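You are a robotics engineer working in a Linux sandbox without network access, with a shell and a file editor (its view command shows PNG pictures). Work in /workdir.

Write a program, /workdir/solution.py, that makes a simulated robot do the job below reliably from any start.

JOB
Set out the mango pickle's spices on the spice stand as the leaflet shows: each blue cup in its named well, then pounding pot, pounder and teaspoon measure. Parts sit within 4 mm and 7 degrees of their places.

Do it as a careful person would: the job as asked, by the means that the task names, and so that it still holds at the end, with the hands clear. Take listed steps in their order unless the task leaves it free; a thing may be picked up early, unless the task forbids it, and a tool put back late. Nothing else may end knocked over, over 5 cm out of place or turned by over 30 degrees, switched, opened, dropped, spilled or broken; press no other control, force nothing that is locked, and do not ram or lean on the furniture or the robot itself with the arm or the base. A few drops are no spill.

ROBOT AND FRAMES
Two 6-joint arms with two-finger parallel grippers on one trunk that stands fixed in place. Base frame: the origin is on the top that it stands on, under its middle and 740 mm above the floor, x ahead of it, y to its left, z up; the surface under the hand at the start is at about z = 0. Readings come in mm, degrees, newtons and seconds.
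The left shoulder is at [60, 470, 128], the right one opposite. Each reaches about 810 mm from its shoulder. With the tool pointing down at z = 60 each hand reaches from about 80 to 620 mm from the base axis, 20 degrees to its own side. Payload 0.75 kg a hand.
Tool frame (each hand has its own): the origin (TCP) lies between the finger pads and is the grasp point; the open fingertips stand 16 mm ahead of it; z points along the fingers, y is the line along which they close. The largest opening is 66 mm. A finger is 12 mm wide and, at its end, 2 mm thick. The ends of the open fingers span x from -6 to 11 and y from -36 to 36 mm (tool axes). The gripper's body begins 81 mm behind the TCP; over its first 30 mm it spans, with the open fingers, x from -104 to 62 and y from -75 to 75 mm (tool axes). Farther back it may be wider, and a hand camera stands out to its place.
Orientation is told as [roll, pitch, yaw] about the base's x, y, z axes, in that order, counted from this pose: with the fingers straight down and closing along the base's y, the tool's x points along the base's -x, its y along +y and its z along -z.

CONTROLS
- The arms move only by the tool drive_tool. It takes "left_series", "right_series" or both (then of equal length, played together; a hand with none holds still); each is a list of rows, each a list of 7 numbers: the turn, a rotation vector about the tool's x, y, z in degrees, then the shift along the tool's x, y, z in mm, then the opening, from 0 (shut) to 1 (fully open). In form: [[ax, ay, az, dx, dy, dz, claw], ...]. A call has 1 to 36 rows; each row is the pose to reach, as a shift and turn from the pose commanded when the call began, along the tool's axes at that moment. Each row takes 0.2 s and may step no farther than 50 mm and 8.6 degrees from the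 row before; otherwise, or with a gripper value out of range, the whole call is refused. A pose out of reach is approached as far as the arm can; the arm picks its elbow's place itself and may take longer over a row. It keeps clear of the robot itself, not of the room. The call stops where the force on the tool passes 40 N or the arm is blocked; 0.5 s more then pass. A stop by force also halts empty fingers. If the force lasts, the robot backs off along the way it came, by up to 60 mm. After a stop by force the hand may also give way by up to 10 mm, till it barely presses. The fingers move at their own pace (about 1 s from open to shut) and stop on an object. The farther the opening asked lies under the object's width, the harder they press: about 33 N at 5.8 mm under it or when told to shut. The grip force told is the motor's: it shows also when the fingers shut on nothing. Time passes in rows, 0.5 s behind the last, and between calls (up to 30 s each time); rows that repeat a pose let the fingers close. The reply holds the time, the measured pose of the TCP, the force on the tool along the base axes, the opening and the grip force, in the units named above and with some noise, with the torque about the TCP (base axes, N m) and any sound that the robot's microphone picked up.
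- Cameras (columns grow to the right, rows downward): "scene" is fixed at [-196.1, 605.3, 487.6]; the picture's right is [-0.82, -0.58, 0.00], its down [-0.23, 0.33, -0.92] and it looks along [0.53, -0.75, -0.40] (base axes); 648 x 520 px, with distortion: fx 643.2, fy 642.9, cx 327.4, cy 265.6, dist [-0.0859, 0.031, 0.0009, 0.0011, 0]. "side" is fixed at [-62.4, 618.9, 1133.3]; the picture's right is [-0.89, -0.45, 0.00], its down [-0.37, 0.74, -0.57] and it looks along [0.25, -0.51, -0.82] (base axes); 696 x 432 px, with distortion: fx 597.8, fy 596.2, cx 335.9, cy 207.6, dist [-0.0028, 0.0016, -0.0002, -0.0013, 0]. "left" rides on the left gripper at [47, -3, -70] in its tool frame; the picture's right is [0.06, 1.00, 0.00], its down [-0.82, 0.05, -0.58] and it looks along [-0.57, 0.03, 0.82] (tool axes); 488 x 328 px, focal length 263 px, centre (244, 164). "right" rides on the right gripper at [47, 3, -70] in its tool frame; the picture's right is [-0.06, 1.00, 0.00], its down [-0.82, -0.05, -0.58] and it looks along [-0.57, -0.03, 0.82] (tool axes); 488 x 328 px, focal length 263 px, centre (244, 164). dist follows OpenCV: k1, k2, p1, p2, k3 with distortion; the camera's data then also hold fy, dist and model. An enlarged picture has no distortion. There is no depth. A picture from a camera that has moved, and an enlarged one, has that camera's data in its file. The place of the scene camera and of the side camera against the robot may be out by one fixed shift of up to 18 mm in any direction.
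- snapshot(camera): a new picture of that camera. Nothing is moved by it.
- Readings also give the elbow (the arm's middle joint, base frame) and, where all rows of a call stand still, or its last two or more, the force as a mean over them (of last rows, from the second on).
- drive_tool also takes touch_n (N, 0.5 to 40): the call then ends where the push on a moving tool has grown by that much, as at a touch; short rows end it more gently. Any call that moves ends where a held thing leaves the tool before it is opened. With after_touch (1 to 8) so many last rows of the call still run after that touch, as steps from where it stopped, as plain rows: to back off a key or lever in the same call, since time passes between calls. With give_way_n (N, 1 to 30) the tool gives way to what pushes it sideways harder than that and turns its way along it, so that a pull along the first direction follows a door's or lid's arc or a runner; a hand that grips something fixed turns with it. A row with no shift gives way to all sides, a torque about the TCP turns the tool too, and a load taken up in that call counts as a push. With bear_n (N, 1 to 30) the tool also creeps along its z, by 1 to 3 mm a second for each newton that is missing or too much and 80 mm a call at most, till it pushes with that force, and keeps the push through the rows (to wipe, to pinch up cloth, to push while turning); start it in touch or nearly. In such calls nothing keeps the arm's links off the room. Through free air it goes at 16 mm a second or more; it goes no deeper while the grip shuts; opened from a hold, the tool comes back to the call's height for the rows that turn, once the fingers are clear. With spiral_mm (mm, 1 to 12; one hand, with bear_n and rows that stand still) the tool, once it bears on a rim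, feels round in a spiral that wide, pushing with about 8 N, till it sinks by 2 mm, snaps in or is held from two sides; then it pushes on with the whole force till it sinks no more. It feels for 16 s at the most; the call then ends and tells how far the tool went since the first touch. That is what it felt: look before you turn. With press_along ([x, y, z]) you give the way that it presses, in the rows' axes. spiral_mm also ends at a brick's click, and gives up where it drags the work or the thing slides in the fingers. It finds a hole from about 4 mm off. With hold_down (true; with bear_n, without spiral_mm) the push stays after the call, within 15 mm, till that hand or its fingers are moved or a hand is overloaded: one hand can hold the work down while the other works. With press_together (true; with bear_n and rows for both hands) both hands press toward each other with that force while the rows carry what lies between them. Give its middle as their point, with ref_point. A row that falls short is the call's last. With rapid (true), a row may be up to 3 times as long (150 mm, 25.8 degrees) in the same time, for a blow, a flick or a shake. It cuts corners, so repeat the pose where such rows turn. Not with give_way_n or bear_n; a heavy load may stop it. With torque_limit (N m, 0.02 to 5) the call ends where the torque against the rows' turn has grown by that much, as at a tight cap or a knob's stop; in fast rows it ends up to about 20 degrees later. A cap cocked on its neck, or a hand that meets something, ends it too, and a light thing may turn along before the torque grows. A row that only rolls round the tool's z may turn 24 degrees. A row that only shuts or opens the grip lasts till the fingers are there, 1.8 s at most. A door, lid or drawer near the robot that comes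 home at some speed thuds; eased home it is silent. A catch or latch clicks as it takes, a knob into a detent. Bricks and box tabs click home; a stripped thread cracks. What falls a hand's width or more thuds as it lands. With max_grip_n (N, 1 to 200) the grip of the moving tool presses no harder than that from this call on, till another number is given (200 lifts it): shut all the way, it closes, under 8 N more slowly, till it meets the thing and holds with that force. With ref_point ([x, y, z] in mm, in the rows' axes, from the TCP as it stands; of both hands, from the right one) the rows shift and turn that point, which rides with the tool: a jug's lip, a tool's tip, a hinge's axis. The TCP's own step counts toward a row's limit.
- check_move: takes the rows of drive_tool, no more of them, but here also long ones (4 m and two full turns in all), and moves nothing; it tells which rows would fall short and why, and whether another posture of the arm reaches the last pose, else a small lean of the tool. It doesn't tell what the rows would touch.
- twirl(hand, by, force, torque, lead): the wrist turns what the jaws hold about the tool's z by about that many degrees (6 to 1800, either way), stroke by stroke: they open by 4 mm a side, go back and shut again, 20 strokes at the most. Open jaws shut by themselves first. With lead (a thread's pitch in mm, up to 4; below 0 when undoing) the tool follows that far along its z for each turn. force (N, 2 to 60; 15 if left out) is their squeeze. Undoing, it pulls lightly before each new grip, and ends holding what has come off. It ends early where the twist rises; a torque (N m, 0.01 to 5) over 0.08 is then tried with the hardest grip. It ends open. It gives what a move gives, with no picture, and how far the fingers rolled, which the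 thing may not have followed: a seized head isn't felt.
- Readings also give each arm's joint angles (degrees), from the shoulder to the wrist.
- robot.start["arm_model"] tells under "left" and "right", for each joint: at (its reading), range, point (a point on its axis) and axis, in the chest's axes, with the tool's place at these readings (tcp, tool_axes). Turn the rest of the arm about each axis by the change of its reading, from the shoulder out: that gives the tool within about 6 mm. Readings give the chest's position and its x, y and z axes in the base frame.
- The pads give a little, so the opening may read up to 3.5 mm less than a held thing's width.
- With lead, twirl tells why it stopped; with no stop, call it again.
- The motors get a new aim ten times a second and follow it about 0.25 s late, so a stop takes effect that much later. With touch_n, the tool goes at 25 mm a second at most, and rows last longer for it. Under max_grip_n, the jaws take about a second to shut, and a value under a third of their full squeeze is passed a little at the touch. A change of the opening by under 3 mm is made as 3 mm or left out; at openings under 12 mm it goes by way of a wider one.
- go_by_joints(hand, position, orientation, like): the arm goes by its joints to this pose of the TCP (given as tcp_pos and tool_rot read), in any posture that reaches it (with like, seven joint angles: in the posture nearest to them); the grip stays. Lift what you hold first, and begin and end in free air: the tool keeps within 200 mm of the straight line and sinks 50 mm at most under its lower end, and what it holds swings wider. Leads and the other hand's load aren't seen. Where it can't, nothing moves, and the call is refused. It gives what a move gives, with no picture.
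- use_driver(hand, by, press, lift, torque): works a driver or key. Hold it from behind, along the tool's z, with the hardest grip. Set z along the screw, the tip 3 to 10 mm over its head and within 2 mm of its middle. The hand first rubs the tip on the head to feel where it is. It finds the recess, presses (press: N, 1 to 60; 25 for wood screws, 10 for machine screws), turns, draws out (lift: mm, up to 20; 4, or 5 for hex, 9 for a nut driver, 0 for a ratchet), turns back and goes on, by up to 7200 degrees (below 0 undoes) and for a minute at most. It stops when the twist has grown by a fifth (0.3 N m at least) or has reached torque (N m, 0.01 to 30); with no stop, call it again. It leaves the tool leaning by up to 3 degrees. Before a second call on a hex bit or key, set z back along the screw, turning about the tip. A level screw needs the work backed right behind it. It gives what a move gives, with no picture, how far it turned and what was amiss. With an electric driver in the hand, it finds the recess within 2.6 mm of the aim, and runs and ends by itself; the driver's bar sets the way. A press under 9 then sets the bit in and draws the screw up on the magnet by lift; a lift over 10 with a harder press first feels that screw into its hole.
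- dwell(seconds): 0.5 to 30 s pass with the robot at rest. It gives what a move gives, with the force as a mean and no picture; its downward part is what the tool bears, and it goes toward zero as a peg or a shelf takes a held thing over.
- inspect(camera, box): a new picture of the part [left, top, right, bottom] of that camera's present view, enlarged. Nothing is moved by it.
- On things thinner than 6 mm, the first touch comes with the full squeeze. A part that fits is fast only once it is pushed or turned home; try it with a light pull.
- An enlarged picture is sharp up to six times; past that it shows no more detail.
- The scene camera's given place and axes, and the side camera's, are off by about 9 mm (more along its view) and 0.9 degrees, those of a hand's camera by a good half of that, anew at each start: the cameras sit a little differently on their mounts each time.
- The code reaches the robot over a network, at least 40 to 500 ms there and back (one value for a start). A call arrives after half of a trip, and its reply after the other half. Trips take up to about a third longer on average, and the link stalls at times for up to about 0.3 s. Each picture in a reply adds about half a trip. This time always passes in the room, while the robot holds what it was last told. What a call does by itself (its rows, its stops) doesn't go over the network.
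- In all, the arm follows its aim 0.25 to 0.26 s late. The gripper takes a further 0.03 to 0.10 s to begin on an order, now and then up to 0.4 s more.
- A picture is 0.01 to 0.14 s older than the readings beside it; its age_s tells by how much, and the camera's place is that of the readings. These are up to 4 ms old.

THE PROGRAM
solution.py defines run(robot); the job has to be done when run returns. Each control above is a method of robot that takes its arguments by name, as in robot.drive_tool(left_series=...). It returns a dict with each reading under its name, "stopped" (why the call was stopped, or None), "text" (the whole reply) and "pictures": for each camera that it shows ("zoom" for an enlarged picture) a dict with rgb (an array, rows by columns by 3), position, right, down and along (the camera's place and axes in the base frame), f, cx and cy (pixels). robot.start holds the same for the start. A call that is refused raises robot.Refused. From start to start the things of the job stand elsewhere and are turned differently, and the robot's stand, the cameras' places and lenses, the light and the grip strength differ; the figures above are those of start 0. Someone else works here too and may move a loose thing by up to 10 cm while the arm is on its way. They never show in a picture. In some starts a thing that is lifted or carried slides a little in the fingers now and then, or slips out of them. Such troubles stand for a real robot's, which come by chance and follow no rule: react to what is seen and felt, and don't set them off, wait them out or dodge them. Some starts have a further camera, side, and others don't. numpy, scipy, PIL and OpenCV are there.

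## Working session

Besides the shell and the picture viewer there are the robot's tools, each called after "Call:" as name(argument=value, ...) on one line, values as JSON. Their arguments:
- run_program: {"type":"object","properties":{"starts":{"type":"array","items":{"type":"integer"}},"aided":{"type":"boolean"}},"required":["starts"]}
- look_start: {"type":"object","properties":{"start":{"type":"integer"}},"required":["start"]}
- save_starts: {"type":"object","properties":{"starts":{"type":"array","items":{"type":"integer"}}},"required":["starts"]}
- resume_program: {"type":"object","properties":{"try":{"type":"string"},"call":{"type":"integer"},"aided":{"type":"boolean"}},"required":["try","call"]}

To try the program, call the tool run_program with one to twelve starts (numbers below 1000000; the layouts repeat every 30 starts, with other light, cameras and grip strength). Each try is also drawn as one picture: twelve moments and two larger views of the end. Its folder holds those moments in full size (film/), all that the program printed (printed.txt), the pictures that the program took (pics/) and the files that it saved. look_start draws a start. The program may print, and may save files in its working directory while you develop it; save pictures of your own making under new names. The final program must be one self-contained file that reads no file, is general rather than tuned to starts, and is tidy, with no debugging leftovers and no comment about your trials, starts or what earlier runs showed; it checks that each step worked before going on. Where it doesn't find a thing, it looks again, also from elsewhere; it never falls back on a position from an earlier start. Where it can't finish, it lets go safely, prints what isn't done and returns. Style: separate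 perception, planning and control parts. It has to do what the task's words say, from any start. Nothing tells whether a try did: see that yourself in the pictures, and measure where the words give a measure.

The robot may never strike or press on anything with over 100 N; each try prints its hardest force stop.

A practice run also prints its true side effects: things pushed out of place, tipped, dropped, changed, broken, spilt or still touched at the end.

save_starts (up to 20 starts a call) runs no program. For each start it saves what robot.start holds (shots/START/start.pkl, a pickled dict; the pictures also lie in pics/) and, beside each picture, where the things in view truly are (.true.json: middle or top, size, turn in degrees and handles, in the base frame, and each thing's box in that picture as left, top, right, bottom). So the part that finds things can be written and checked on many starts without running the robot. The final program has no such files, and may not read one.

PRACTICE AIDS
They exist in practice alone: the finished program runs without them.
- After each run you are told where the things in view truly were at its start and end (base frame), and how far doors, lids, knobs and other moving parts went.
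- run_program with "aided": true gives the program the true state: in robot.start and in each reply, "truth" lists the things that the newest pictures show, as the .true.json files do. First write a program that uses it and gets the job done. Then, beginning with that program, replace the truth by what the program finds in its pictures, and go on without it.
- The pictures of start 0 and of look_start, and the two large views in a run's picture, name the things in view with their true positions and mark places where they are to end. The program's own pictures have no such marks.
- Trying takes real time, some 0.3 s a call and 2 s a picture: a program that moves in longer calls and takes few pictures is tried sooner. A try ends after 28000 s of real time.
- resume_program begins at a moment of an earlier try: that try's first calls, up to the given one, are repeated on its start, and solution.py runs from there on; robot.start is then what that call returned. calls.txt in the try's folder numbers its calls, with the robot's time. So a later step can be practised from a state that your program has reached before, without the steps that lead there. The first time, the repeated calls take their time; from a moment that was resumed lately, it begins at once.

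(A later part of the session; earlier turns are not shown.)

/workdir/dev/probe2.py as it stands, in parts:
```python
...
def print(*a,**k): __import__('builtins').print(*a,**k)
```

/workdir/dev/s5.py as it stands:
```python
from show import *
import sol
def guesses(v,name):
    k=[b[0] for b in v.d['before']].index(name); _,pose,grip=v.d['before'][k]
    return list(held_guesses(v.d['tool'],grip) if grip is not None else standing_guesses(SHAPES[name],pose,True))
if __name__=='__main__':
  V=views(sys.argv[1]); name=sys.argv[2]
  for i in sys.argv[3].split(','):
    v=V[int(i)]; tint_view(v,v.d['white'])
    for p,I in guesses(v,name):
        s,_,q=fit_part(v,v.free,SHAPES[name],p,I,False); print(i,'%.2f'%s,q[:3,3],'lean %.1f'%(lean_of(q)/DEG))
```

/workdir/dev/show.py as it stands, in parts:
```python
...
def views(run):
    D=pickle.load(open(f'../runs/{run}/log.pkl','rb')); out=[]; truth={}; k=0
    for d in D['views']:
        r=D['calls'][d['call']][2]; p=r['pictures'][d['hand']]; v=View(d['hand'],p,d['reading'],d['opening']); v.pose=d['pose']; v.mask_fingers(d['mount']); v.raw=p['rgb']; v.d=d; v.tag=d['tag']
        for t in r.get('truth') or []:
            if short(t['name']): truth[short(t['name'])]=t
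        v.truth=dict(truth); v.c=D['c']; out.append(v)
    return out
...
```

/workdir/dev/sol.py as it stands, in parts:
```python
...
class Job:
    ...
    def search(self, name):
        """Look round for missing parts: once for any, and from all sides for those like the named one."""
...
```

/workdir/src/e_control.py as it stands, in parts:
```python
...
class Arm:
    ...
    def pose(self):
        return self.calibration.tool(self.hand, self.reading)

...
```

```bash
cd /workdir && echo 385; awk '/^== turmeric/{n++} n==1' runs/024_start385/log.txt | awk '/^== mustard/,/^== salt/' | cut -c1-160; awk '/^== turmeric/{n++} n==1' runs/024_start385/log.txt | awk '/^== spoon/,0' | cut -c1-160;  echo 362; awk '/^== turmeric/{n++} n<=2' runs/024_start362/log.txt | awk '/^== hing/,/^== mustard/' | cut -c1-160; echo 364;  awk '/^== turmeric/{n++} n<=2' runs/024_start364/log.txt | awk '/^== pot/,/^== pounder/' | cut -c1-160; ls runs/024_start385
```

```text
385
== mustard
 42 c140 l read_label reg 6/1.00 n8 w66.0 S [110.6 256.9 8.8] yaw 180.0 lean 0.0 lab 21.0
 43 c142 l read_label reg 6/1.00 n8 w66.0 S [110.7 257.0 8.6] yaw 180.0 lean 0.0 lab 16.0
 44 c144 l read_label reg 129/0.58 n8 w66.0 S [105.3 255.0 8.3] yaw -178.5 lean 0.0 lab 6.5
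 45 c146 l read_label reg 5/1.00 n8 w66.0 S [107.8 256.6 8.6] yaw -178.5 lean 0.0 lab 6.5
 46 c148 l read_label reg 26/0.66 n8 w66.0 S [107.1 255.4 9.4] yaw 179.5 lean 0.0 lab 2.5
 47 c151 l read_label reg 0/0.00 n8 w66.0 S [108.5 257.5 8.6] yaw -179.5 lean 0.0 lab 2.5
 48 c153 l read_label reg 0/0.00 n8 w66.0 S [108.7 256.2 8.3] yaw -179.5 lean 0.0 lab 2.5
 pick left mustard tool [-149.5 0.0 0.0]
 49 c156 l pick       reg 32/0.63 n8 w66.0 S [107.5 255.8 10.3] yaw -179.5 lean 0.0 lab 2.5
 50 c160 l pick       reg 17/1.00 n8 w66.0 S [107.6 256.0 9.9] yaw -179.5 lean 0.0 lab 2.5
 51 c164 l pick       reg 11/1.00 n8 w66.0 S [107.7 256.3 9.6] yaw -179.5 lean 0.0 lab 0.5
 held 49.0 16.1
 put [-76.0 36.0 40.0] tool [-19.5 0.0 0.0]
 52 c169 l align      reg 81/0.85 n8 w49.0 S [-74.1 36.0 52.4] yaw -49.6 lean 0.6 pad [-0.3 0.1 -0.2]
 53 c172 l align      reg 92/0.92 n8 w49.0 S [-75.4 35.6 44.5] yaw -49.2 lean 0.2 pad [-0.3 0.1 -0.2]
 54 c176 l lower      reg 87/0.93 n8 w49.0 S [-75.9 35.7 39.7] yaw -49.5 lean 0.1 pad [-0.3 0.1 -0.2]
 55 c179 l let_go     reg 148/0.87 n8 w59.8 S [-75.9 36.4 39.4] yaw -49.5 lean 0.0 lab 36.5
 56 c182 l read_label reg 213/0.80 n8 w66.0 S [-75.9 36.4 39.4] yaw -47.0 lean 0.0 lab 9.0
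 57 c184 l read_label reg 210/0.84 n8 w66.0 S [-75.9 36.4 39.4] yaw -47.5 lean 0.0 lab 7.5
 58 c186 l read_label reg 204/0.81 n8 w66.0 S [-75.9 36.4 39.4] yaw -47.5 lean 0.0 lab 4.5
 59 c188 l read_label reg 146/0.96 n8 w66.0 S [-76.3 36.3 39.5] yaw -47.0 lean 0.0 lab 0.0
 pick right mustard tool [43.0 0.0 0.0]
 60 c191 r pick       reg 117/0.91 n8 w66.0 S [-76.1 36.4 39.4] yaw -47.0 lean 0.0 lab 0.0
 61 c194 r pick       reg 79/0.89 n8 w66.0 S [-76.0 36.4 39.3] yaw -47.0 lean 0.0 lab 0.0
 62 c196 r pick       reg 38/0.92 n8 w66.0 S [-76.2 36.3 39.7] yaw -47.0 lean 0.0 lab 0.0
 held 49.3 16.1
 put [39.3 -64.2 30.0] tool [90.0 0.0 0.0]
 63 c205 r align      reg 82/0.86 n8 w49.3 S [40.0 -65.3 54.2] yaw -0.2 lean 0.6 pad [0.9 -0.0 -0.2]
 64 c208 r align      reg 80/0.86 n8 w49.3 S [39.5 -63.9 44.6] yaw 0.0 lean 0.2 pad [0.8 -0.0 -0.1]
 65 c210 r lower      reg 75/0.85 n8 w49.3 S [39.8 -62.4 36.9] yaw 0.0 lean 0.4 pad [0.8 -0.0 -0.0]
 66 c213 r lower      reg 71/0.88 n8 w49.0 S [40.5 -63.2 30.1] yaw 0.0 lean 1.6 pad [0.8 -0.1 -0.5]
 67 c216 r let_go     reg 126/0.91 n8 w59.8 S [40.5 -63.8 29.3] yaw 0.0 lean 0.0 lab 179.5
 68 c219 r read_label reg 116/0.91 n8 w66.0 S [40.9 -63.7 29.2] yaw -1.5 lean 0.0 lab 3.5
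 69 c221 r read_label reg 110/0.90 n8 w66.0 S [41.0 -63.8 29.0] yaw -2.0 lean 0.0 lab 2.0
== salt
== spoon
 pick right spoon tool [169.3 0.0 12.0]
 99 c322 r pick       reg 0/0.00 n8 w36.0 S [-107.4 -296.1 6.3] yaw 169.4 lean 0.0
100 c324 r pick       reg 0/0.00 n8 w36.0 S [-108.5 -295.9 6.0] yaw 169.3 lean 0.0
101 c330 r pick       reg 0/0.00 n8 w36.4 S [-109.6 -295.8 8.1] yaw 169.7 lean 0.0
 held 11.2 32.9
 put [-78.0 -66.5 40.0] tool [90.0 0.0 0.0]
102 c335 r align      reg 14/0.64 n8 w11.2 S [-78.0 -69.6 63.3] yaw 89.6 lean 0.5 pad [4.5 0.2 -0.7]
103 c339 r align      reg 12/0.78 n8 w11.2 S [-77.8 -62.5 53.8] yaw 89.6 lean 1.3 pad [0.3 0.1 -0.1]
104 c342 r lower      reg 22/0.87 n8 w11.2 S [-77.2 -67.0 45.8] yaw 89.8 lean 0.2 pad [0.4 0.1 -0.3]
105 c344 r lower      reg 26/0.80 n8 w11.2 S [-77.3 -65.7 40.3] yaw 89.8 lean 1.9 pad [-0.4 0.1 0.1]
106 c347 r let_go     reg 36/0.70 n8 w22.1 S [-77.4 -67.8 41.1] yaw 89.8 lean 0.0
107 c350 r do         reg 134/0.99 n8 w66.0 - [-77.4 -67.8 41.1] yaw 89.8 lean 0.0
362
== hing
 41 c125 l read_label reg 4/1.00 n8 w66.0 S [-18.6 277.9 8.2] yaw 4.5 lean 0.0 lab 2.5
 42 c127 l read_label reg 0/0.00 n8 w66.0 S [-18.7 278.0 8.3] yaw 4.5 lean 0.0 lab 1.5
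 pick left hing tool [-35.5 -10.0 0.0]
 43 c129 l pick       reg 14/0.69 n8 w66.0 S [-18.6 278.3 7.8] yaw 4.5 lean 0.0 lab 1.5
 44 c131 l pick       reg 14/1.00 n8 w66.0 S [-17.8 279.3 6.7] yaw 5.5 lean 0.0 lab 0.5
 45 c134 l pick       reg 9/0.67 n8 w66.0 S [-18.0 278.5 7.1] yaw 5.0 lean 0.0 lab 0.0
 held 49.0 18.1
 put [64.0 0.0 30.0] tool [-40.0 -10.0 0.0]
 46 c139 l align      reg 75/0.84 n8 w49.0 S [66.9 -0.3 58.3] yaw 0.4 lean 1.2 pad [-0.7 0.2 0.1]
 47 c143 l align      reg 76/0.86 n8 w49.0 S [64.8 -0.1 44.2] yaw 0.1 lean 0.1 pad [-0.7 0.2 0.0]
 48 c150 l lower      reg 68/0.88 n8 w49.0 S [64.8 -1.0 37.2] yaw 0.0 lean 0.4 pad [-0.7 0.2 0.0]
 49 c153 l lower      reg 70/0.88 n8 w48.8 S [66.0 -1.3 32.9] yaw 0.4 lean 8.5 pad [0.3 0.2 -0.8]
 50 c155 l align      reg 83/0.86 n8 w48.7 S [64.1 -0.5 47.2] yaw 0.0 lean 0.4 pad [0.4 0.2 -0.9]
 51 c163 l lower      reg 73/0.88 n8 w48.7 S [63.5 0.5 35.4] yaw 0.1 lean 0.2 pad [0.4 0.2 -0.8]
 52 c165 l lower      reg 70/0.87 n8 w48.7 S [64.3 -0.2 29.7] yaw 0.1 lean 0.5 pad [0.3 0.2 -0.7]
 53 c168 l let_go     reg 92/0.84 n8 w59.7 S [64.1 -0.0 29.6] yaw -3.5 lean 0.0 lab 4.5
 54 c171 l read_label reg 39/0.55 n8 w65.7 S [63.9 0.0 29.8] yaw -3.5 lean 0.0 lab 1.5
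== mustard
== hing
115 c379 r locate     reg 137/1.00 n8 w65.9 S [64.0 0.3 29.0] yaw -5.0 lean 0.0 lab 0.0
 pick right hing tool [-75.0 0.0 0.0]
116 c382 r pick       reg 102/0.99 n8 w65.9 S [63.9 -0.5 28.5] yaw -5.0 lean 0.0 lab 0.0
117 c384 r pick       reg 71/1.00 n8 w65.9 S [64.0 -0.4 28.7] yaw -5.0 lean 0.0 lab 0.0
118 c388 r pick       reg 47/0.79 n8 w65.9 S [64.1 -0.1 29.6] yaw -4.5 lean 0.0 lab 0.5
 held 49.1 16.5
 put [64.0 0.0 30.0] tool [-70.0 0.0 0.0]
119 c392 r align      reg 83/0.99 n8 w49.1 S [64.1 0.6 53.7] yaw -0.0 lean 0.4 pad [-0.3 0.0 -0.6]
120 c398 r align      reg 77/0.99 n8 w49.1 S [63.9 0.2 44.3] yaw 0.2 lean 0.1 pad [-0.3 0.0 -0.6]
121 c400 r lower      reg 63/0.85 n8 w49.1 S [63.6 0.2 36.3] yaw 0.2 lean 0.4 pad [-0.2 -0.0 -0.7]
122 c402 r lower      reg 57/0.82 n8 w49.1 S [64.9 -1.2 29.7] yaw 0.0 lean 0.7 pad [-0.4 0.0 -0.4]
123 c405 r let_go     reg 92/0.99 n8 w60.1 S [64.5 -1.1 28.8] yaw 0.1 lean 0.0 lab 179.5
124 c408 r read_label reg 36/0.52 n8 w66.0 S [64.9 -0.9 29.1] yaw 2.0 lean 0.0 lab 2.0
== mustard
364
== pot
 pick right pot tool [20.0 20.0 0.0]
 75 c225 r pick       reg 6/0.75 n8 w65.8 S [-97.9 -281.6 9.2] yaw -0.0 lean 0.0
 76 c228 r pick       reg 0/0.00 n8 w65.8 S [-98.3 -281.9 8.9] yaw 0.0 lean 0.0
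 77 c230 r pick       reg 0/0.00 n8 w65.8 S [-98.5 -282.1 8.7] yaw 0.0 lean 0.0
 held 52.4 32.7
 put [-32.0 0.0 30.0] tool [20.0 20.0 0.0]
 78 c235 r align      reg 59/0.93 n8 w52.4 S [-32.3 -0.8 54.4] yaw 0.1 lean 0.5 pad [-0.3 -0.2 0.8]
 79 c242 r align      reg 61/0.98 n8 w52.4 S [-32.0 -0.1 42.8] yaw 0.2 lean 0.5 pad [-0.3 -0.2 0.7]
 80 c244 r lower      reg 79/0.99 n8 w52.4 S [-32.6 -0.7 34.1] yaw 0.1 lean 0.1 pad [-0.3 -0.2 0.7]
 81 c246 r lower      reg 86/0.99 n8 w52.4 S [-32.3 -0.0 30.8] yaw -0.0 lean 0.0 pad [-0.3 -0.2 0.7]
 82 c249 r let_go     reg 130/0.93 n8 w65.5 S [-32.1 0.7 29.5] yaw -0.0 lean 0.0
== pounder
== pot
106 c322 r locate     reg 133/0.93 n8 w66.1 S [-35.2 5.0 23.4] yaw -0.0 lean 0.0
 pick left pot tool [-10.0 0.0 0.0]
107 c325 l pick       reg 134/0.86 n8 w66.1 S [-31.7 0.6 30.4] yaw -0.0 lean 0.0
108 c329 l pick       reg 75/0.89 n8 w66.1 S [-32.1 0.8 31.0] yaw -0.0 lean 0.0
109 c333 l pick       reg 47/0.79 n8 w66.1 S [-32.1 0.9 31.1] yaw -0.0 lean 0.0
 held 52.1 33.0
 put [-32.0 0.0 30.0] tool [-10.0 0.0 0.0]
110 c337 l align      reg 39/0.90 n8 w52.1 S [-32.5 1.0 49.8] yaw -0.1 lean 0.5 pad [0.6 0.0 0.6]
111 c344 l align      reg 40/0.90 n8 w52.1 S [-31.4 -0.1 44.0] yaw -0.1 lean 0.2 pad [0.6 0.0 0.6]
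112 c347 l lower      reg 44/0.75 n8 w52.1 S [-32.2 0.1 33.5] yaw 0.0 lean 0.0 pad [0.6 0.0 0.7]
113 c349 l lower      reg 44/0.82 n8 w52.1 S [-32.2 -0.0 31.0] yaw 0.0 lean 0.0 pad [0.6 0.0 0.7]
114 c352 l let_go     reg 94/0.87 n8 w65.2 S [-32.1 -0.1 31.0] yaw 0.0 lean 0.0
== pounder
calls.txt
film
film.png
log.pkl
log.txt
pics
printed.txt
solution.py
```

```bash
cd /workdir && sed -n '/^== spoon/,$p' runs/024_start364/log.txt | cut -c1-160 | head -40; cat dev/s6.py; cat dev/show.py; python dev/show.py 024_start364 105,106 2>&1 | tail -3
```

```text
== spoon
 pick right spoon tool [-89.9 0.0 0.0]
 95 c287 r pick       reg 0/0.00 n8 w36.4 S [74.1 -228.9 7.2] yaw -89.8 lean 0.0
 96 c290 r pick       reg 0/0.00 n8 w36.4 S [74.4 -228.7 8.3] yaw -90.0 lean 0.0
 97 c295 r pick       reg 0/0.00 n8 w36.4 S [74.3 -228.6 8.6] yaw -90.1 lean 0.0
 held 11.2 33.3
 put [-78.0 -66.5 40.0] tool [90.0 0.0 0.0]
 98 c300 r align      reg 20/0.79 n8 w11.2 S [-77.6 -64.8 62.4] yaw 90.1 lean 0.7 pad [-0.3 0.1 -0.2]
 99 c304 r align      reg 24/0.87 n8 w11.2 S [-78.2 -65.5 54.0] yaw 89.8 lean 0.2 pad [-0.3 0.1 -0.3]
100 c308 r lower      reg 25/0.96 n8 w11.2 S [-77.7 -65.6 46.0] yaw 90.2 lean 0.4 pad [-0.3 0.1 -0.3]
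101 c310 r lower      reg 25/1.00 n8 w11.2 S [-77.6 -65.9 40.7] yaw 90.1 lean 0.9 pad [-0.4 0.1 -0.3]
102 c313 r let_go     reg 38/0.87 n8 w22.1 S [-77.8 -65.4 40.9] yaw 90.2 lean 0.0
103 c316 r do         reg 145/0.97 n8 w66.1 - [-77.8 -65.4 40.9] yaw 90.2 lean 0.0
== turmeric
== chilli
== hing
== mustard
104 c318 r locate     reg 77/0.95 n8 w66.1 S [39.9 -63.4 28.9] yaw -3.0 lean 0.0 lab 0.0
== salt
105 c320 r locate     reg 81/0.75 n8 w66.1 S [-22.4 -95.0 29.3] yaw 1.5 lean 0.0 lab 0.5
== pot
106 c322 r locate     reg 133/0.93 n8 w66.1 S [-35.2 5.0 23.4] yaw -0.0 lean 0.0
 pick left pot tool [-10.0 0.0 0.0]
107 c325 l pick       reg 134/0.86 n8 w66.1 S [-31.7 0.6 30.4] yaw -0.0 lean 0.0
108 c329 l pick       reg 75/0.89 n8 w66.1 S [-32.1 0.8 31.0] yaw -0.0 lean 0.0
109 c333 l pick       reg 47/0.79 n8 w66.1 S [-32.1 0.9 31.1] yaw -0.0 lean 0.0
 held 52.1 33.0
 put [-32.0 0.0 30.0] tool [-10.0 0.0 0.0]
110 c337 l align      reg 39/0.90 n8 w52.1 S [-32.5 1.0 49.8] yaw -0.1 lean 0.5 pad [0.6 0.0 0.6]
111 c344 l align      reg 40/0.90 n8 w52.1 S [-31.4 -0.1 44.0] yaw -0.1 lean 0.2 pad [0.6 0.0 0.6]
112 c347 l lower      reg 44/0.75 n8 w52.1 S [-32.2 0.1 33.5] yaw 0.0 lean 0.0 pad [0.6 0.0 0.7]
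113 c349 l lower      reg 44/0.82 n8 w52.1 S [-32.2 -0.0 31.0] yaw 0.0 lean 0.0 pad [0.6 0.0 0.7]
114 c352 l let_go     reg 94/0.87 n8 w65.2 S [-32.1 -0.1 31.0] yaw 0.0 lean 0.0
== pounder
== spoon
115 c355 l do         reg 142/0.90 n8 w65.2 S [-77.3 -66.3 40.8] yaw 90.7 lean 0.0
== turmeric
116 c357 l locate     reg 70/0.84 n8 w65.2 S [-22.0 97.7 30.3] yaw 1.0 lean 0.0 lab 0.0
== chilli
== hing
from s5 import *
_fe=sol.fit_edges; last=[]
def fe(*a,**k):
    r=_fe(*a,**k); last.append(r); return r
sol.fit_edges=fe
V=views(sys.argv[1]); name=sys.argv[2]
for i in sys.argv[3].split(','):
    v=V[int(i)]; tint_view(v,v.d['white'])
    for p,I in guesses(v,name):
        s,_,q=fit_part(v,v.free,SHAPES[name],p,I,False); print(i,'%.2f'%s,q[:3,3],'lean %.1f'%(lean_of(q)/DEG),'rough %.0f/%.0f fine %.0f/%.0f'%(last[-2].matched,last[-2].seen,last[-1].matched,last[-1].seen))
"""python show.py run idx,idx,... [width]: pictures of a traced run with the believed outlines"""
from data import *
def views(run):
    D=pickle.load(open(f'../runs/{run}/log.pkl','rb')); out=[]; truth={}; k=0
    for d in D['views']:
        r=D['calls'][d['call']][2]; p=r['pictures'][d['hand']]; v=View(d['hand'],p,d['reading'],d['opening']); v.pose=d['pose']; v.mask_fingers(d['mount']); v.raw=p['rgb']; v.d=d; v.tag=d['tag']
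        for t in r.get('truth') or []:
            if short(t['name']): truth[short(t['name'])]=t
        v.truth=dict(truth); v.c=D['c']; out.append(v)
    return out
def overlay(v,k=1.5):
    im=cv2.resize(v.raw,None,fx=k,fy=k,interpolation=cv2.INTER_CUBIC)
    dots(im,v.pixels(stand_edges(v.pose[:3,3])[0]),(0,255,255),k,1 if k>2 else 0)
    for n,p,g,seen in v.d['after']:
        pts=outline(SHAPES[n],(inv(p)@v.pose)[:3,3])[0]; dots(im,v.pixels(carry(p,pts)),(0,255,0) if seen else (255,0,255),k,1)
    return im
if __name__=='__main__':
    V=views(sys.argv[1]); I=[int(i) for i in sys.argv[2].split(',')]; w=int(sys.argv[3]) if sys.argv[3:] else 610
    mosaic([overlay(V[i],w/488) for i in I],min(len(I),1850//w),'../view/a.jpg',w,[f"{i} {V[i].hand} {V[i].tag} {V[i].d['name']}" for i in I])
    D=pickle.load(open(f'../runs/{run}/log.pkl','rb')); out=[]; truth={}; k=0
                  ~~~~^^^^^^^^^^^^^^^^^^^^^^^^^^^^^^^
FileNotFoundError: [Errno 2] No such file or directory: '../runs/024_start364/log.pkl'
```

```bash
cd /workdir/dev && python show.py 024_start364 103,104,105,106,107,108 2>&1 | tail -3; python - <<'E'
import pickle,numpy as np
import sys; sys.path.insert(0,'.')
from show import *
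V=views('024_start364')
for i in range(100,108):
    for n,p,g,s in V[i].d['after']:
        if n=='pot': print(i,p[:3,3].round(1),s, V[i].pose[:3,3].round(0))
E
```

```text
100 [-32.1   0.7  29.5] False [ -82. -145.  147.]
101 [-32.1   0.7  29.5] False [ -83. -145.  142.]
102 [-32.1   0.7  29.5] False [ -83. -146.  166.]
103 [-32.5   1.5  29. ] True [ -5. -74. 261.]
104 [-40.3   8.1  24.1] True [  77. -136.  183.]
105 [-40.3   8.1  24.1] False [   2. -173.  185.]
106 [-35.2   5.   23.4] True [-13. -88. 221.]
107 [-31.7   0.6  30.4] True [-75.  13. 200.]
```

View /workdir/view/a.jpg

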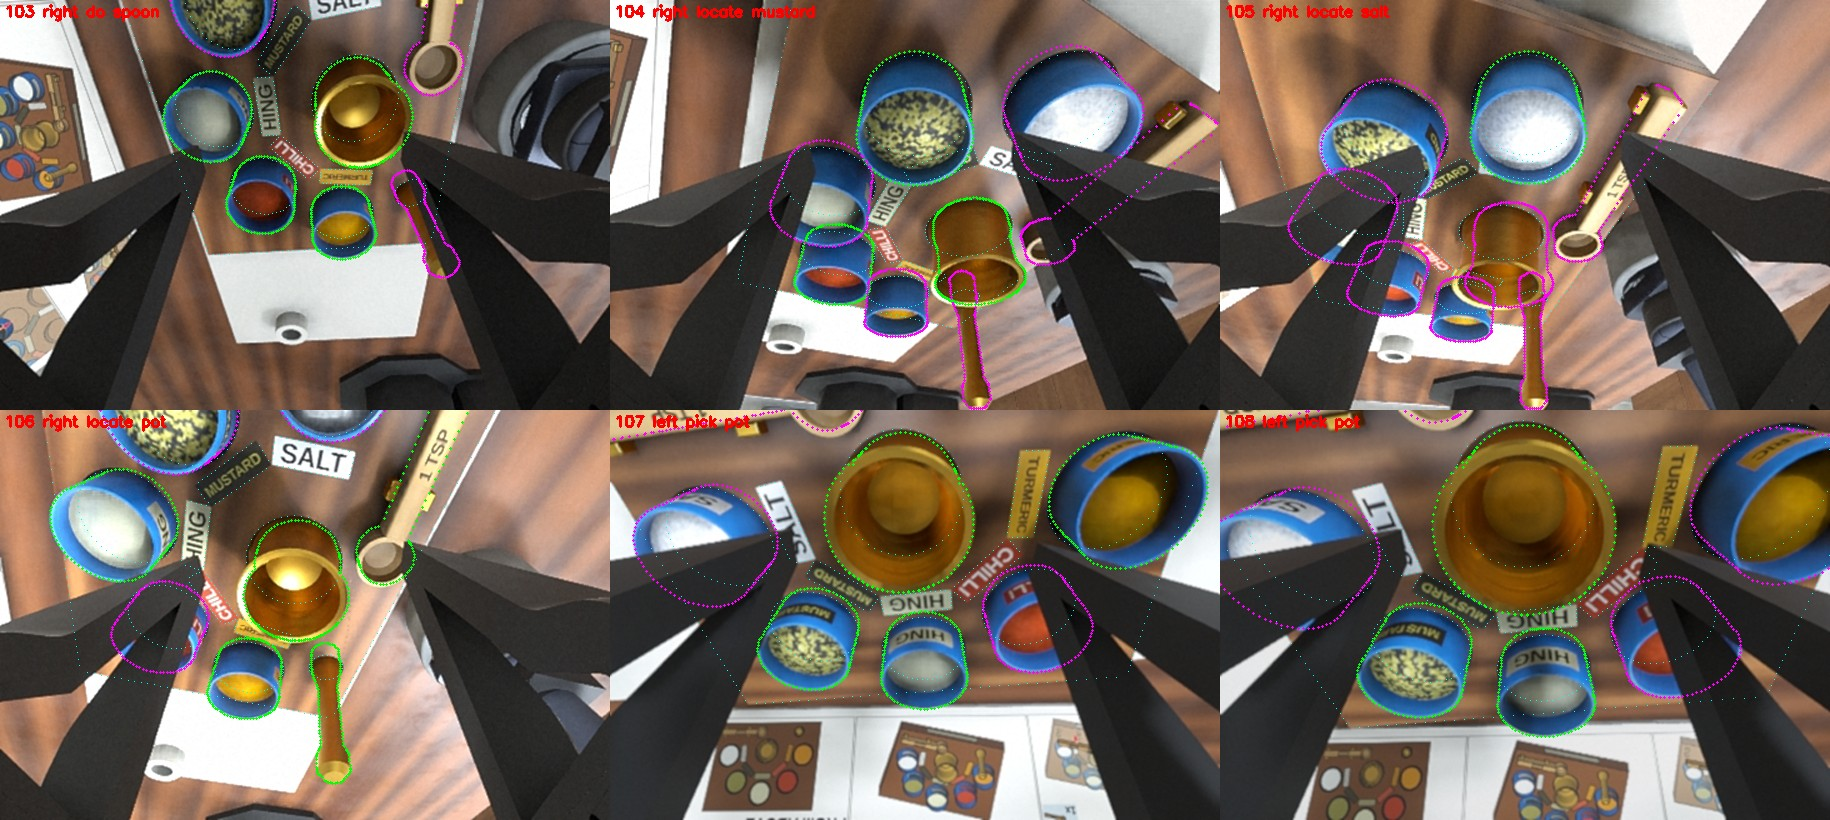

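```bash
cd /workdir && ls runs | tr '\n' ' '; echo; grep -l "err" runs/*/log.txt | tr '\n' ' '; echo; for f in $(grep -l "err" runs/*/log.txt); do awk -v f=$f '/^== /{n=$2} n=="spoon" && / (let_go|locate|do) / && / S / {print f, $0}' $f; done | cut -c6-190 | tail -50
```

```text
003_start3 004_start0 005_start0 005_start2 005_start4 005_start8 006_start23 007_start0 008_start3 009_start3 010_start1 010_start2 010_start20 010_start3 010_start5 010_start7 011_start109 011_start2 011_start20 011_start26 011_start44 011_start71 012_start5 013_start0 013_start13 013_start26 013_start27 013_start3 013_start8 014_start0 014_start8 015_start0 015_start1 015_start17 015_start25 015_start27 015_start8 016_start0 017_start0 017_start3 018_start0 018_start1 018_start10 018_start11 018_start2 018_start4 018_start6 018_start9 019_start307 019_start312 019_start314 019_start315 019_start316 019_start318 019_start319 019_start321 019_start322 019_start324 019_start328 019_start329 020_start19 021_start331 021_start337 021_start345 021_start346 021_start348 021_start349 021_start354 021_start355 021_start359 022_start25 023_start1 023_start17 023_start21 023_start25 023_start355 023_start55 024_start360 024_start362 024_start363 024_start364 024_start365 024_start366 024_start368 024_start369 024_start370 024_start371 024_start373 024_start385 
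runs/012_start5/log.txt runs/013_start0/log.txt runs/013_start13/log.txt runs/013_start26/log.txt runs/013_start27/log.txt runs/013_start3/log.txt runs/013_start8/log.txt runs/014_start0/log.txt runs/014_start8/log.txt runs/015_start0/log.txt runs/015_start1/log.txt runs/015_start17/log.txt runs/015_start25/log.txt runs/015_start27/log.txt runs/015_start8/log.txt runs/017_start0/log.txt runs/017_start3/log.txt runs/018_start0/log.txt runs/018_start1/log.txt runs/018_start10/log.txt runs/018_start11/log.txt runs/018_start2/log.txt runs/018_start4/log.txt runs/018_start6/log.txt runs/018_start9/log.txt runs/023_start1/log.txt runs/023_start17/log.txt runs/023_start21/log.txt runs/023_start25/log.txt runs/023_start355/log.txt runs/023_start55/log.txt 
018_start0/log.txt  96 c352 r let_go     reg 38/0.89 n8 w22.3 S [-77.6 -66.0 40.6] yaw 90.2 lean 0.0 | err [-0.6 -0.0 0.6] z 40.0 yaw 90 tilt 0
018_start0/log.txt  99 c359 r locate     reg 52/0.99 n8 w66.0 S [-77.6 -66.5 39.5] yaw 90.2 lean 0.0 | err [-0.6 -0.5 -0.5] z 40.0 yaw 90 tilt 0
018_start1/log.txt 147 c482 r let_go     reg 33/0.91 n8 w22.0 S [-77.7 -60.1 39.9] yaw 89.4 lean 3.1 | err [-0.7 6.3 -0.1] z 40.0 yaw 90 tilt 0
018_start1/log.txt 148 c485 r locate     reg 55/0.96 n8 w65.6 S [-77.7 -62.4 39.6] yaw 89.5 lean 0.0 | err [-0.7 3.6 -0.4] z 40.0 yaw 90 tilt 0
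018_start1/log.txt 155 c508 r let_go     reg 34/0.88 n8 w22.0 S [-78.2 -66.1 40.9] yaw 90.0 lean 0.0 | err [-0.2 0.9 0.9] z 40.0 yaw 90 tilt 0
018_start1/log.txt 158 c515 r locate     reg 53/0.99 n8 w66.0 S [-78.0 -66.6 39.5] yaw 90.1 lean 0.0 | err [0.0 0.4 -0.5] z 40.0 yaw 90 tilt 0
018_start10/log.txt  79 c306 r let_go     reg 35/0.66 n8 w22.3 S [-77.8 -66.0 40.4] yaw 90.2 lean 0.0 | err [-0.8 -1.0 0.4] z 40.0 yaw 90 tilt 0
018_start11/log.txt  89 c314 r let_go     reg 34/0.94 n8 w22.2 S [-78.5 -66.9 40.7] yaw 90.2 lean 0.0 | err [-0.5 0.1 0.7] z 40.0 yaw 90 tilt 0
018_start11/log.txt 104 c366 l locate     reg 24/0.81 n8 w65.0 S [-78.3 -67.1 39.8] yaw 90.3 lean 0.0 | err [-0.3 -0.1 -0.2] z 40.0 yaw 90 tilt 0
018_start2/log.txt  90 c314 r let_go     reg 36/0.95 n8 w22.6 S [-77.6 -66.4 40.6] yaw 89.6 lean 0.0 | err [-0.6 0.6 0.6] z 40.0 yaw 90 tilt 0
018_start4/log.txt  88 c289 r let_go     reg 37/0.81 n8 w22.3 S [-78.2 -66.2 40.9] yaw 90.2 lean 0.0 | err [-0.2 -0.2 0.9] z 40.0 yaw 90 tilt 0
018_start4/log.txt  91 c296 r locate     reg 56/0.98 n8 w65.5 S [-78.2 -66.7 39.7] yaw 90.1 lean 0.0 | err [-0.2 -0.7 -0.3] z 40.0 yaw 90 tilt 0
018_start6/log.txt 121 c470 r let_go     reg 41/1.00 n8 w22.2 S [-78.0 -65.9 40.3] yaw 90.1 lean 0.0 | err [0.0 0.1 0.3] z 40.0 yaw 90 tilt 0
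018_start6/log.txt 125 c479 r locate     reg 48/0.98 n8 w65.9 S [-78.1 -65.8 38.9] yaw 89.9 lean 0.0 | err [-0.1 0.2 -1.1] z 40.0 yaw 90 tilt 0
018_start9/log.txt 102 c337 r let_go     reg 33/0.97 n8 w22.2 S [-77.5 -63.5 37.8] yaw 89.9 lean 0.0 | err [-0.5 2.5 -2.2] z 40.0 yaw 90 tilt 0
018_start9/log.txt 103 c340 r locate     reg 40/1.00 n8 w65.5 S [-77.5 -66.2 39.0] yaw 89.9 lean 0.0 | err [-0.5 -0.2 -1.0] z 40.0 yaw 90 tilt 0
018_start9/log.txt 107 c348 r locate     reg 45/0.98 n8 w65.5 S [-77.5 -66.2 39.1] yaw 90.0 lean 0.0 | err [-0.5 -0.2 -0.9] z 40.0 yaw 90 tilt 0
023_start1/log.txt  11 c33 r locate     reg 0/0.00 n8 w66.0 S [116.8 -300.1 7.0] yaw -10.9 lean 0.0 | err [1.8 -1.1 -1.0] z 8.0 yaw -11 tilt 0
023_start1/log.txt  12 c38 r locate     reg 0/0.00 n8 w66.0 S [116.6 -300.2 7.2] yaw -10.9 lean 0.0 | err [1.6 -1.2 -0.8] z 8.0 yaw -11 tilt 0
023_start1/log.txt  13 c43 r locate     reg 0/0.00 n8 w66.0 S [116.6 -299.8 7.6] yaw -10.8 lean 0.0 | err [1.6 -0.8 -0.4] z 8.0 yaw -11 tilt 0
023_start1/log.txt  14 c48 r locate     reg 0/0.00 n8 w66.0 S [116.5 -300.2 7.5] yaw -10.9 lean 0.0 | err [1.5 -1.2 -0.5] z 8.0 yaw -11 tilt 0
023_start1/log.txt  15 c53 r locate     reg 0/0.00 n8 w66.0 S [117.0 -300.0 6.9] yaw -11.0 lean 0.0 | err [2.0 -1.0 -1.1] z 8.0 yaw -11 tilt 0
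023_start1/log.txt  16 c58 r locate     reg 0/0.00 n8 w66.0 S [116.6 -300.2 7.3] yaw -10.9 lean 0.0 | err [1.6 -1.2 -0.7] z 8.0 yaw -11 tilt 0
023_start1/log.txt  17 c63 r locate     reg 0/0.00 n8 w66.0 S [116.5 -300.1 7.6] yaw -10.9 lean 0.0 | err [1.5 -1.1 -0.4] z 8.0 yaw -11 tilt 0
023_start1/log.txt  18 c68 r locate     reg 0/0.00 n8 w66.0 S [116.6 -300.4 7.1] yaw -11.0 lean 0.0 | err [1.6 -1.4 -0.9] z 8.0 yaw -11 tilt 0
023_start1/log.txt  19 c73 r locate     reg 0/0.00 n8 w66.0 S [116.9 -300.0 7.0] yaw -11.0 lean 0.0 | err [1.9 -1.0 -1.0] z 8.0 yaw -11 tilt 0
023_start1/log.txt  20 c78 r locate     reg 0/0.00 n8 w66.0 S [117.0 -300.0 7.0] yaw -10.9 lean 0.0 | err [2.0 -1.0 -1.0] z 8.0 yaw -11 tilt 0
023_start17/log.txt  11 c33 r locate     reg 0/0.00 n8 w66.0 S [120.2 -293.9 7.3] yaw 22.9 lean 0.0 | err [1.2 -0.9 -0.7] z 8.0 yaw 23 tilt 0
023_start17/log.txt  12 c38 r locate     reg 0/0.00 n8 w66.0 S [120.5 -293.7 7.6] yaw 22.9 lean 0.0 | err [1.5 -0.7 -0.4] z 8.0 yaw 23 tilt 0
023_start17/log.txt  13 c43 r locate     reg 0/0.00 n8 w66.0 S [120.8 -293.7 7.2] yaw 23.0 lean 0.0 | err [1.8 -0.7 -0.8] z 8.0 yaw 23 tilt 0
023_start17/log.txt  14 c48 r locate     reg 0/0.00 n8 w66.0 S [120.6 -293.8 7.3] yaw 22.9 lean 0.0 | err [1.6 -0.8 -0.7] z 8.0 yaw 23 tilt 0
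023_start17/log.txt  15 c53 r locate     reg 0/0.00 n8 w66.0 S [121.1 -294.0 6.7] yaw 22.9 lean 0.0 | err [2.1 -1.0 -1.3] z 8.0 yaw 23 tilt 0
023_start17/log.txt  16 c58 r locate     reg 0/0.00 n8 w66.0 S [120.4 -293.5 7.8] yaw 22.9 lean 0.0 | err [1.4 -0.5 -0.2] z 8.0 yaw 23 tilt 0
023_start17/log.txt  17 c63 r locate     reg 0/0.00 n8 w66.0 S [120.3 -294.0 7.2] yaw 22.9 lean 0.0 | err [1.3 -1.0 -0.8] z 8.0 yaw 23 tilt 0
023_start17/log.txt  18 c68 r locate     reg 0/0.00 n8 w66.0 S [120.8 -293.8 7.3] yaw 23.0 lean 0.0 | err [1.8 -0.8 -0.7] z 8.0 yaw 23 tilt 0
023_start17/log.txt  19 c73 r locate     reg 0/0.00 n8 w66.0 S [120.4 -294.0 7.4] yaw 22.9 lean 0.0 | err [1.4 -1.0 -0.6] z 8.0 yaw 23 tilt 0
023_start17/log.txt  20 c78 r locate     reg 0/0.00 n8 w66.0 S [120.6 -293.8 7.0] yaw 23.0 lean 0.0 | err [1.6 -0.8 -1.0] z 8.0 yaw 23 tilt 0
023_start21/log.txt  11 c33 r locate     reg 0/0.00 n8 w65.9 S [118.5 -298.4 9.2] yaw 1.7 lean 0.0 | err [1.5 -1.4 1.2] z 8.0 yaw 2 tilt 0
023_start21/log.txt  12 c38 r locate     reg 0/0.00 n8 w65.9 S [118.6 -298.3 9.2] yaw 1.6 lean 0.0 | err [1.6 -1.3 1.2] z 8.0 yaw 2 tilt 0
023_start21/log.txt  13 c43 r locate     reg 0/0.00 n8 w65.9 S [118.4 -298.3 9.3] yaw 1.6 lean 0.0 | err [1.4 -1.3 1.3] z 8.0 yaw 2 tilt 0
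023_start21/log.txt  14 c48 r locate     reg 0/0.00 n8 w65.9 S [118.6 -298.4 9.2] yaw 1.5 lean 0.0 | err [1.6 -1.4 1.2] z 8.0 yaw 2 tilt 0
023_start21/log.txt  15 c53 r locate     reg 0/0.00 n8 w65.9 S [118.6 -298.4 9.0] yaw 1.6 lean 0.0 | err [1.6 -1.4 1.0] z 8.0 yaw 2 tilt 0
023_start21/log.txt  16 c58 r locate     reg 0/0.00 n8 w65.9 S [118.7 -298.4 9.2] yaw 1.6 lean 0.0 | err [1.7 -1.4 1.2] z 8.0 yaw 2 tilt 0
023_start21/log.txt  17 c63 r locate     reg 0/0.00 n8 w65.9 S [119.1 -298.6 9.0] yaw 1.6 lean 0.0 | err [2.1 -1.6 1.0] z 8.0 yaw 2 tilt 0
023_start21/log.txt  18 c68 r locate     reg 0/0.00 n8 w65.9 S [118.4 -298.6 9.5] yaw 1.6 lean 0.0 | err [1.4 -1.6 1.5] z 8.0 yaw 2 tilt 0
023_start21/log.txt  19 c73 r locate     reg 0/0.00 n8 w65.9 S [119.0 -298.4 8.8] yaw 1.7 lean 0.0 | err [2.0 -1.4 0.8] z 8.0 yaw 2 tilt 0
023_start21/log.txt  20 c78 r locate     reg 0/0.00 n8 w65.9 S [118.7 -298.2 9.4] yaw 1.7 lean 0.0 | err [1.7 -1.2 1.4] z 8.0 yaw 2 tilt 0
023_start25/log.txt  19 c55 r let_go     reg 65/0.80 n8 w22.1 S [-77.5 -65.9 41.1] yaw 89.8 lean 0.0 | err [-0.5 0.1 1.1] z 40.0 yaw 90 tilt 0
023_start355/log.txt  22 c71 r let_go     reg 66/0.81 n8 w22.2 S [-78.1 -66.3 41.5] yaw 90.0 lean 0.0 | err [-0.1 -0.3 1.5] z 40.0 yaw 90 tilt 0
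023_start55/log.txt  24 c156 r let_go     reg 101/0.87 n8 w22.3 S [-0.5 -230.1 8.6] yaw -90.2 lean 0.0 | err [-0.5 -1.1 0.6] z 8.0 yaw -90 tilt 0
```

```bash
cd /workdir && python - <<'E'
import re,glob,numpy as np
rows=[]
for f in sorted(glob.glob('runs/01[578]_*/log.txt')):
    last=None;name=None;n=0
    for l in open(f):
        if l.startswith('=='):
            if last: rows.append(last)
            last=None; name=l.split()[1]; continue
        m=re.search(r' (read_label|locate|let_go) .* S \[(.*?)\] yaw (\S+) lean \S+ lab (\S+) \| err .* yaw (\S+) tilt',l)
        if m and abs(float(m[3]))<10 and float(m[4])<2.3 and float(m[2].split()[2])>25: last=(f,name,float(m[3]),float(m[4]),float(m[5]))
d=np.array([r[2]-r[4] for r in rows]); t=np.array([r[4] for r in rows])
print(len(d),'meas-truth mean %.2f sd %.2f max %.1f'%(d.mean(),d.std(),abs(d).max()),'truth sd %.2f max %.1f'%(t.std(),abs(t).max()))
print(np.unique(np.round(d),return_counts=True))
E
```

```text
87 meas-truth mean 0.28 sd 0.78 max 2.0 truth sd 1.31 max 3.0
(array([-2., -1., -0.,  1.,  2.]), array([ 3,  4, 61,  9, 10]))
```

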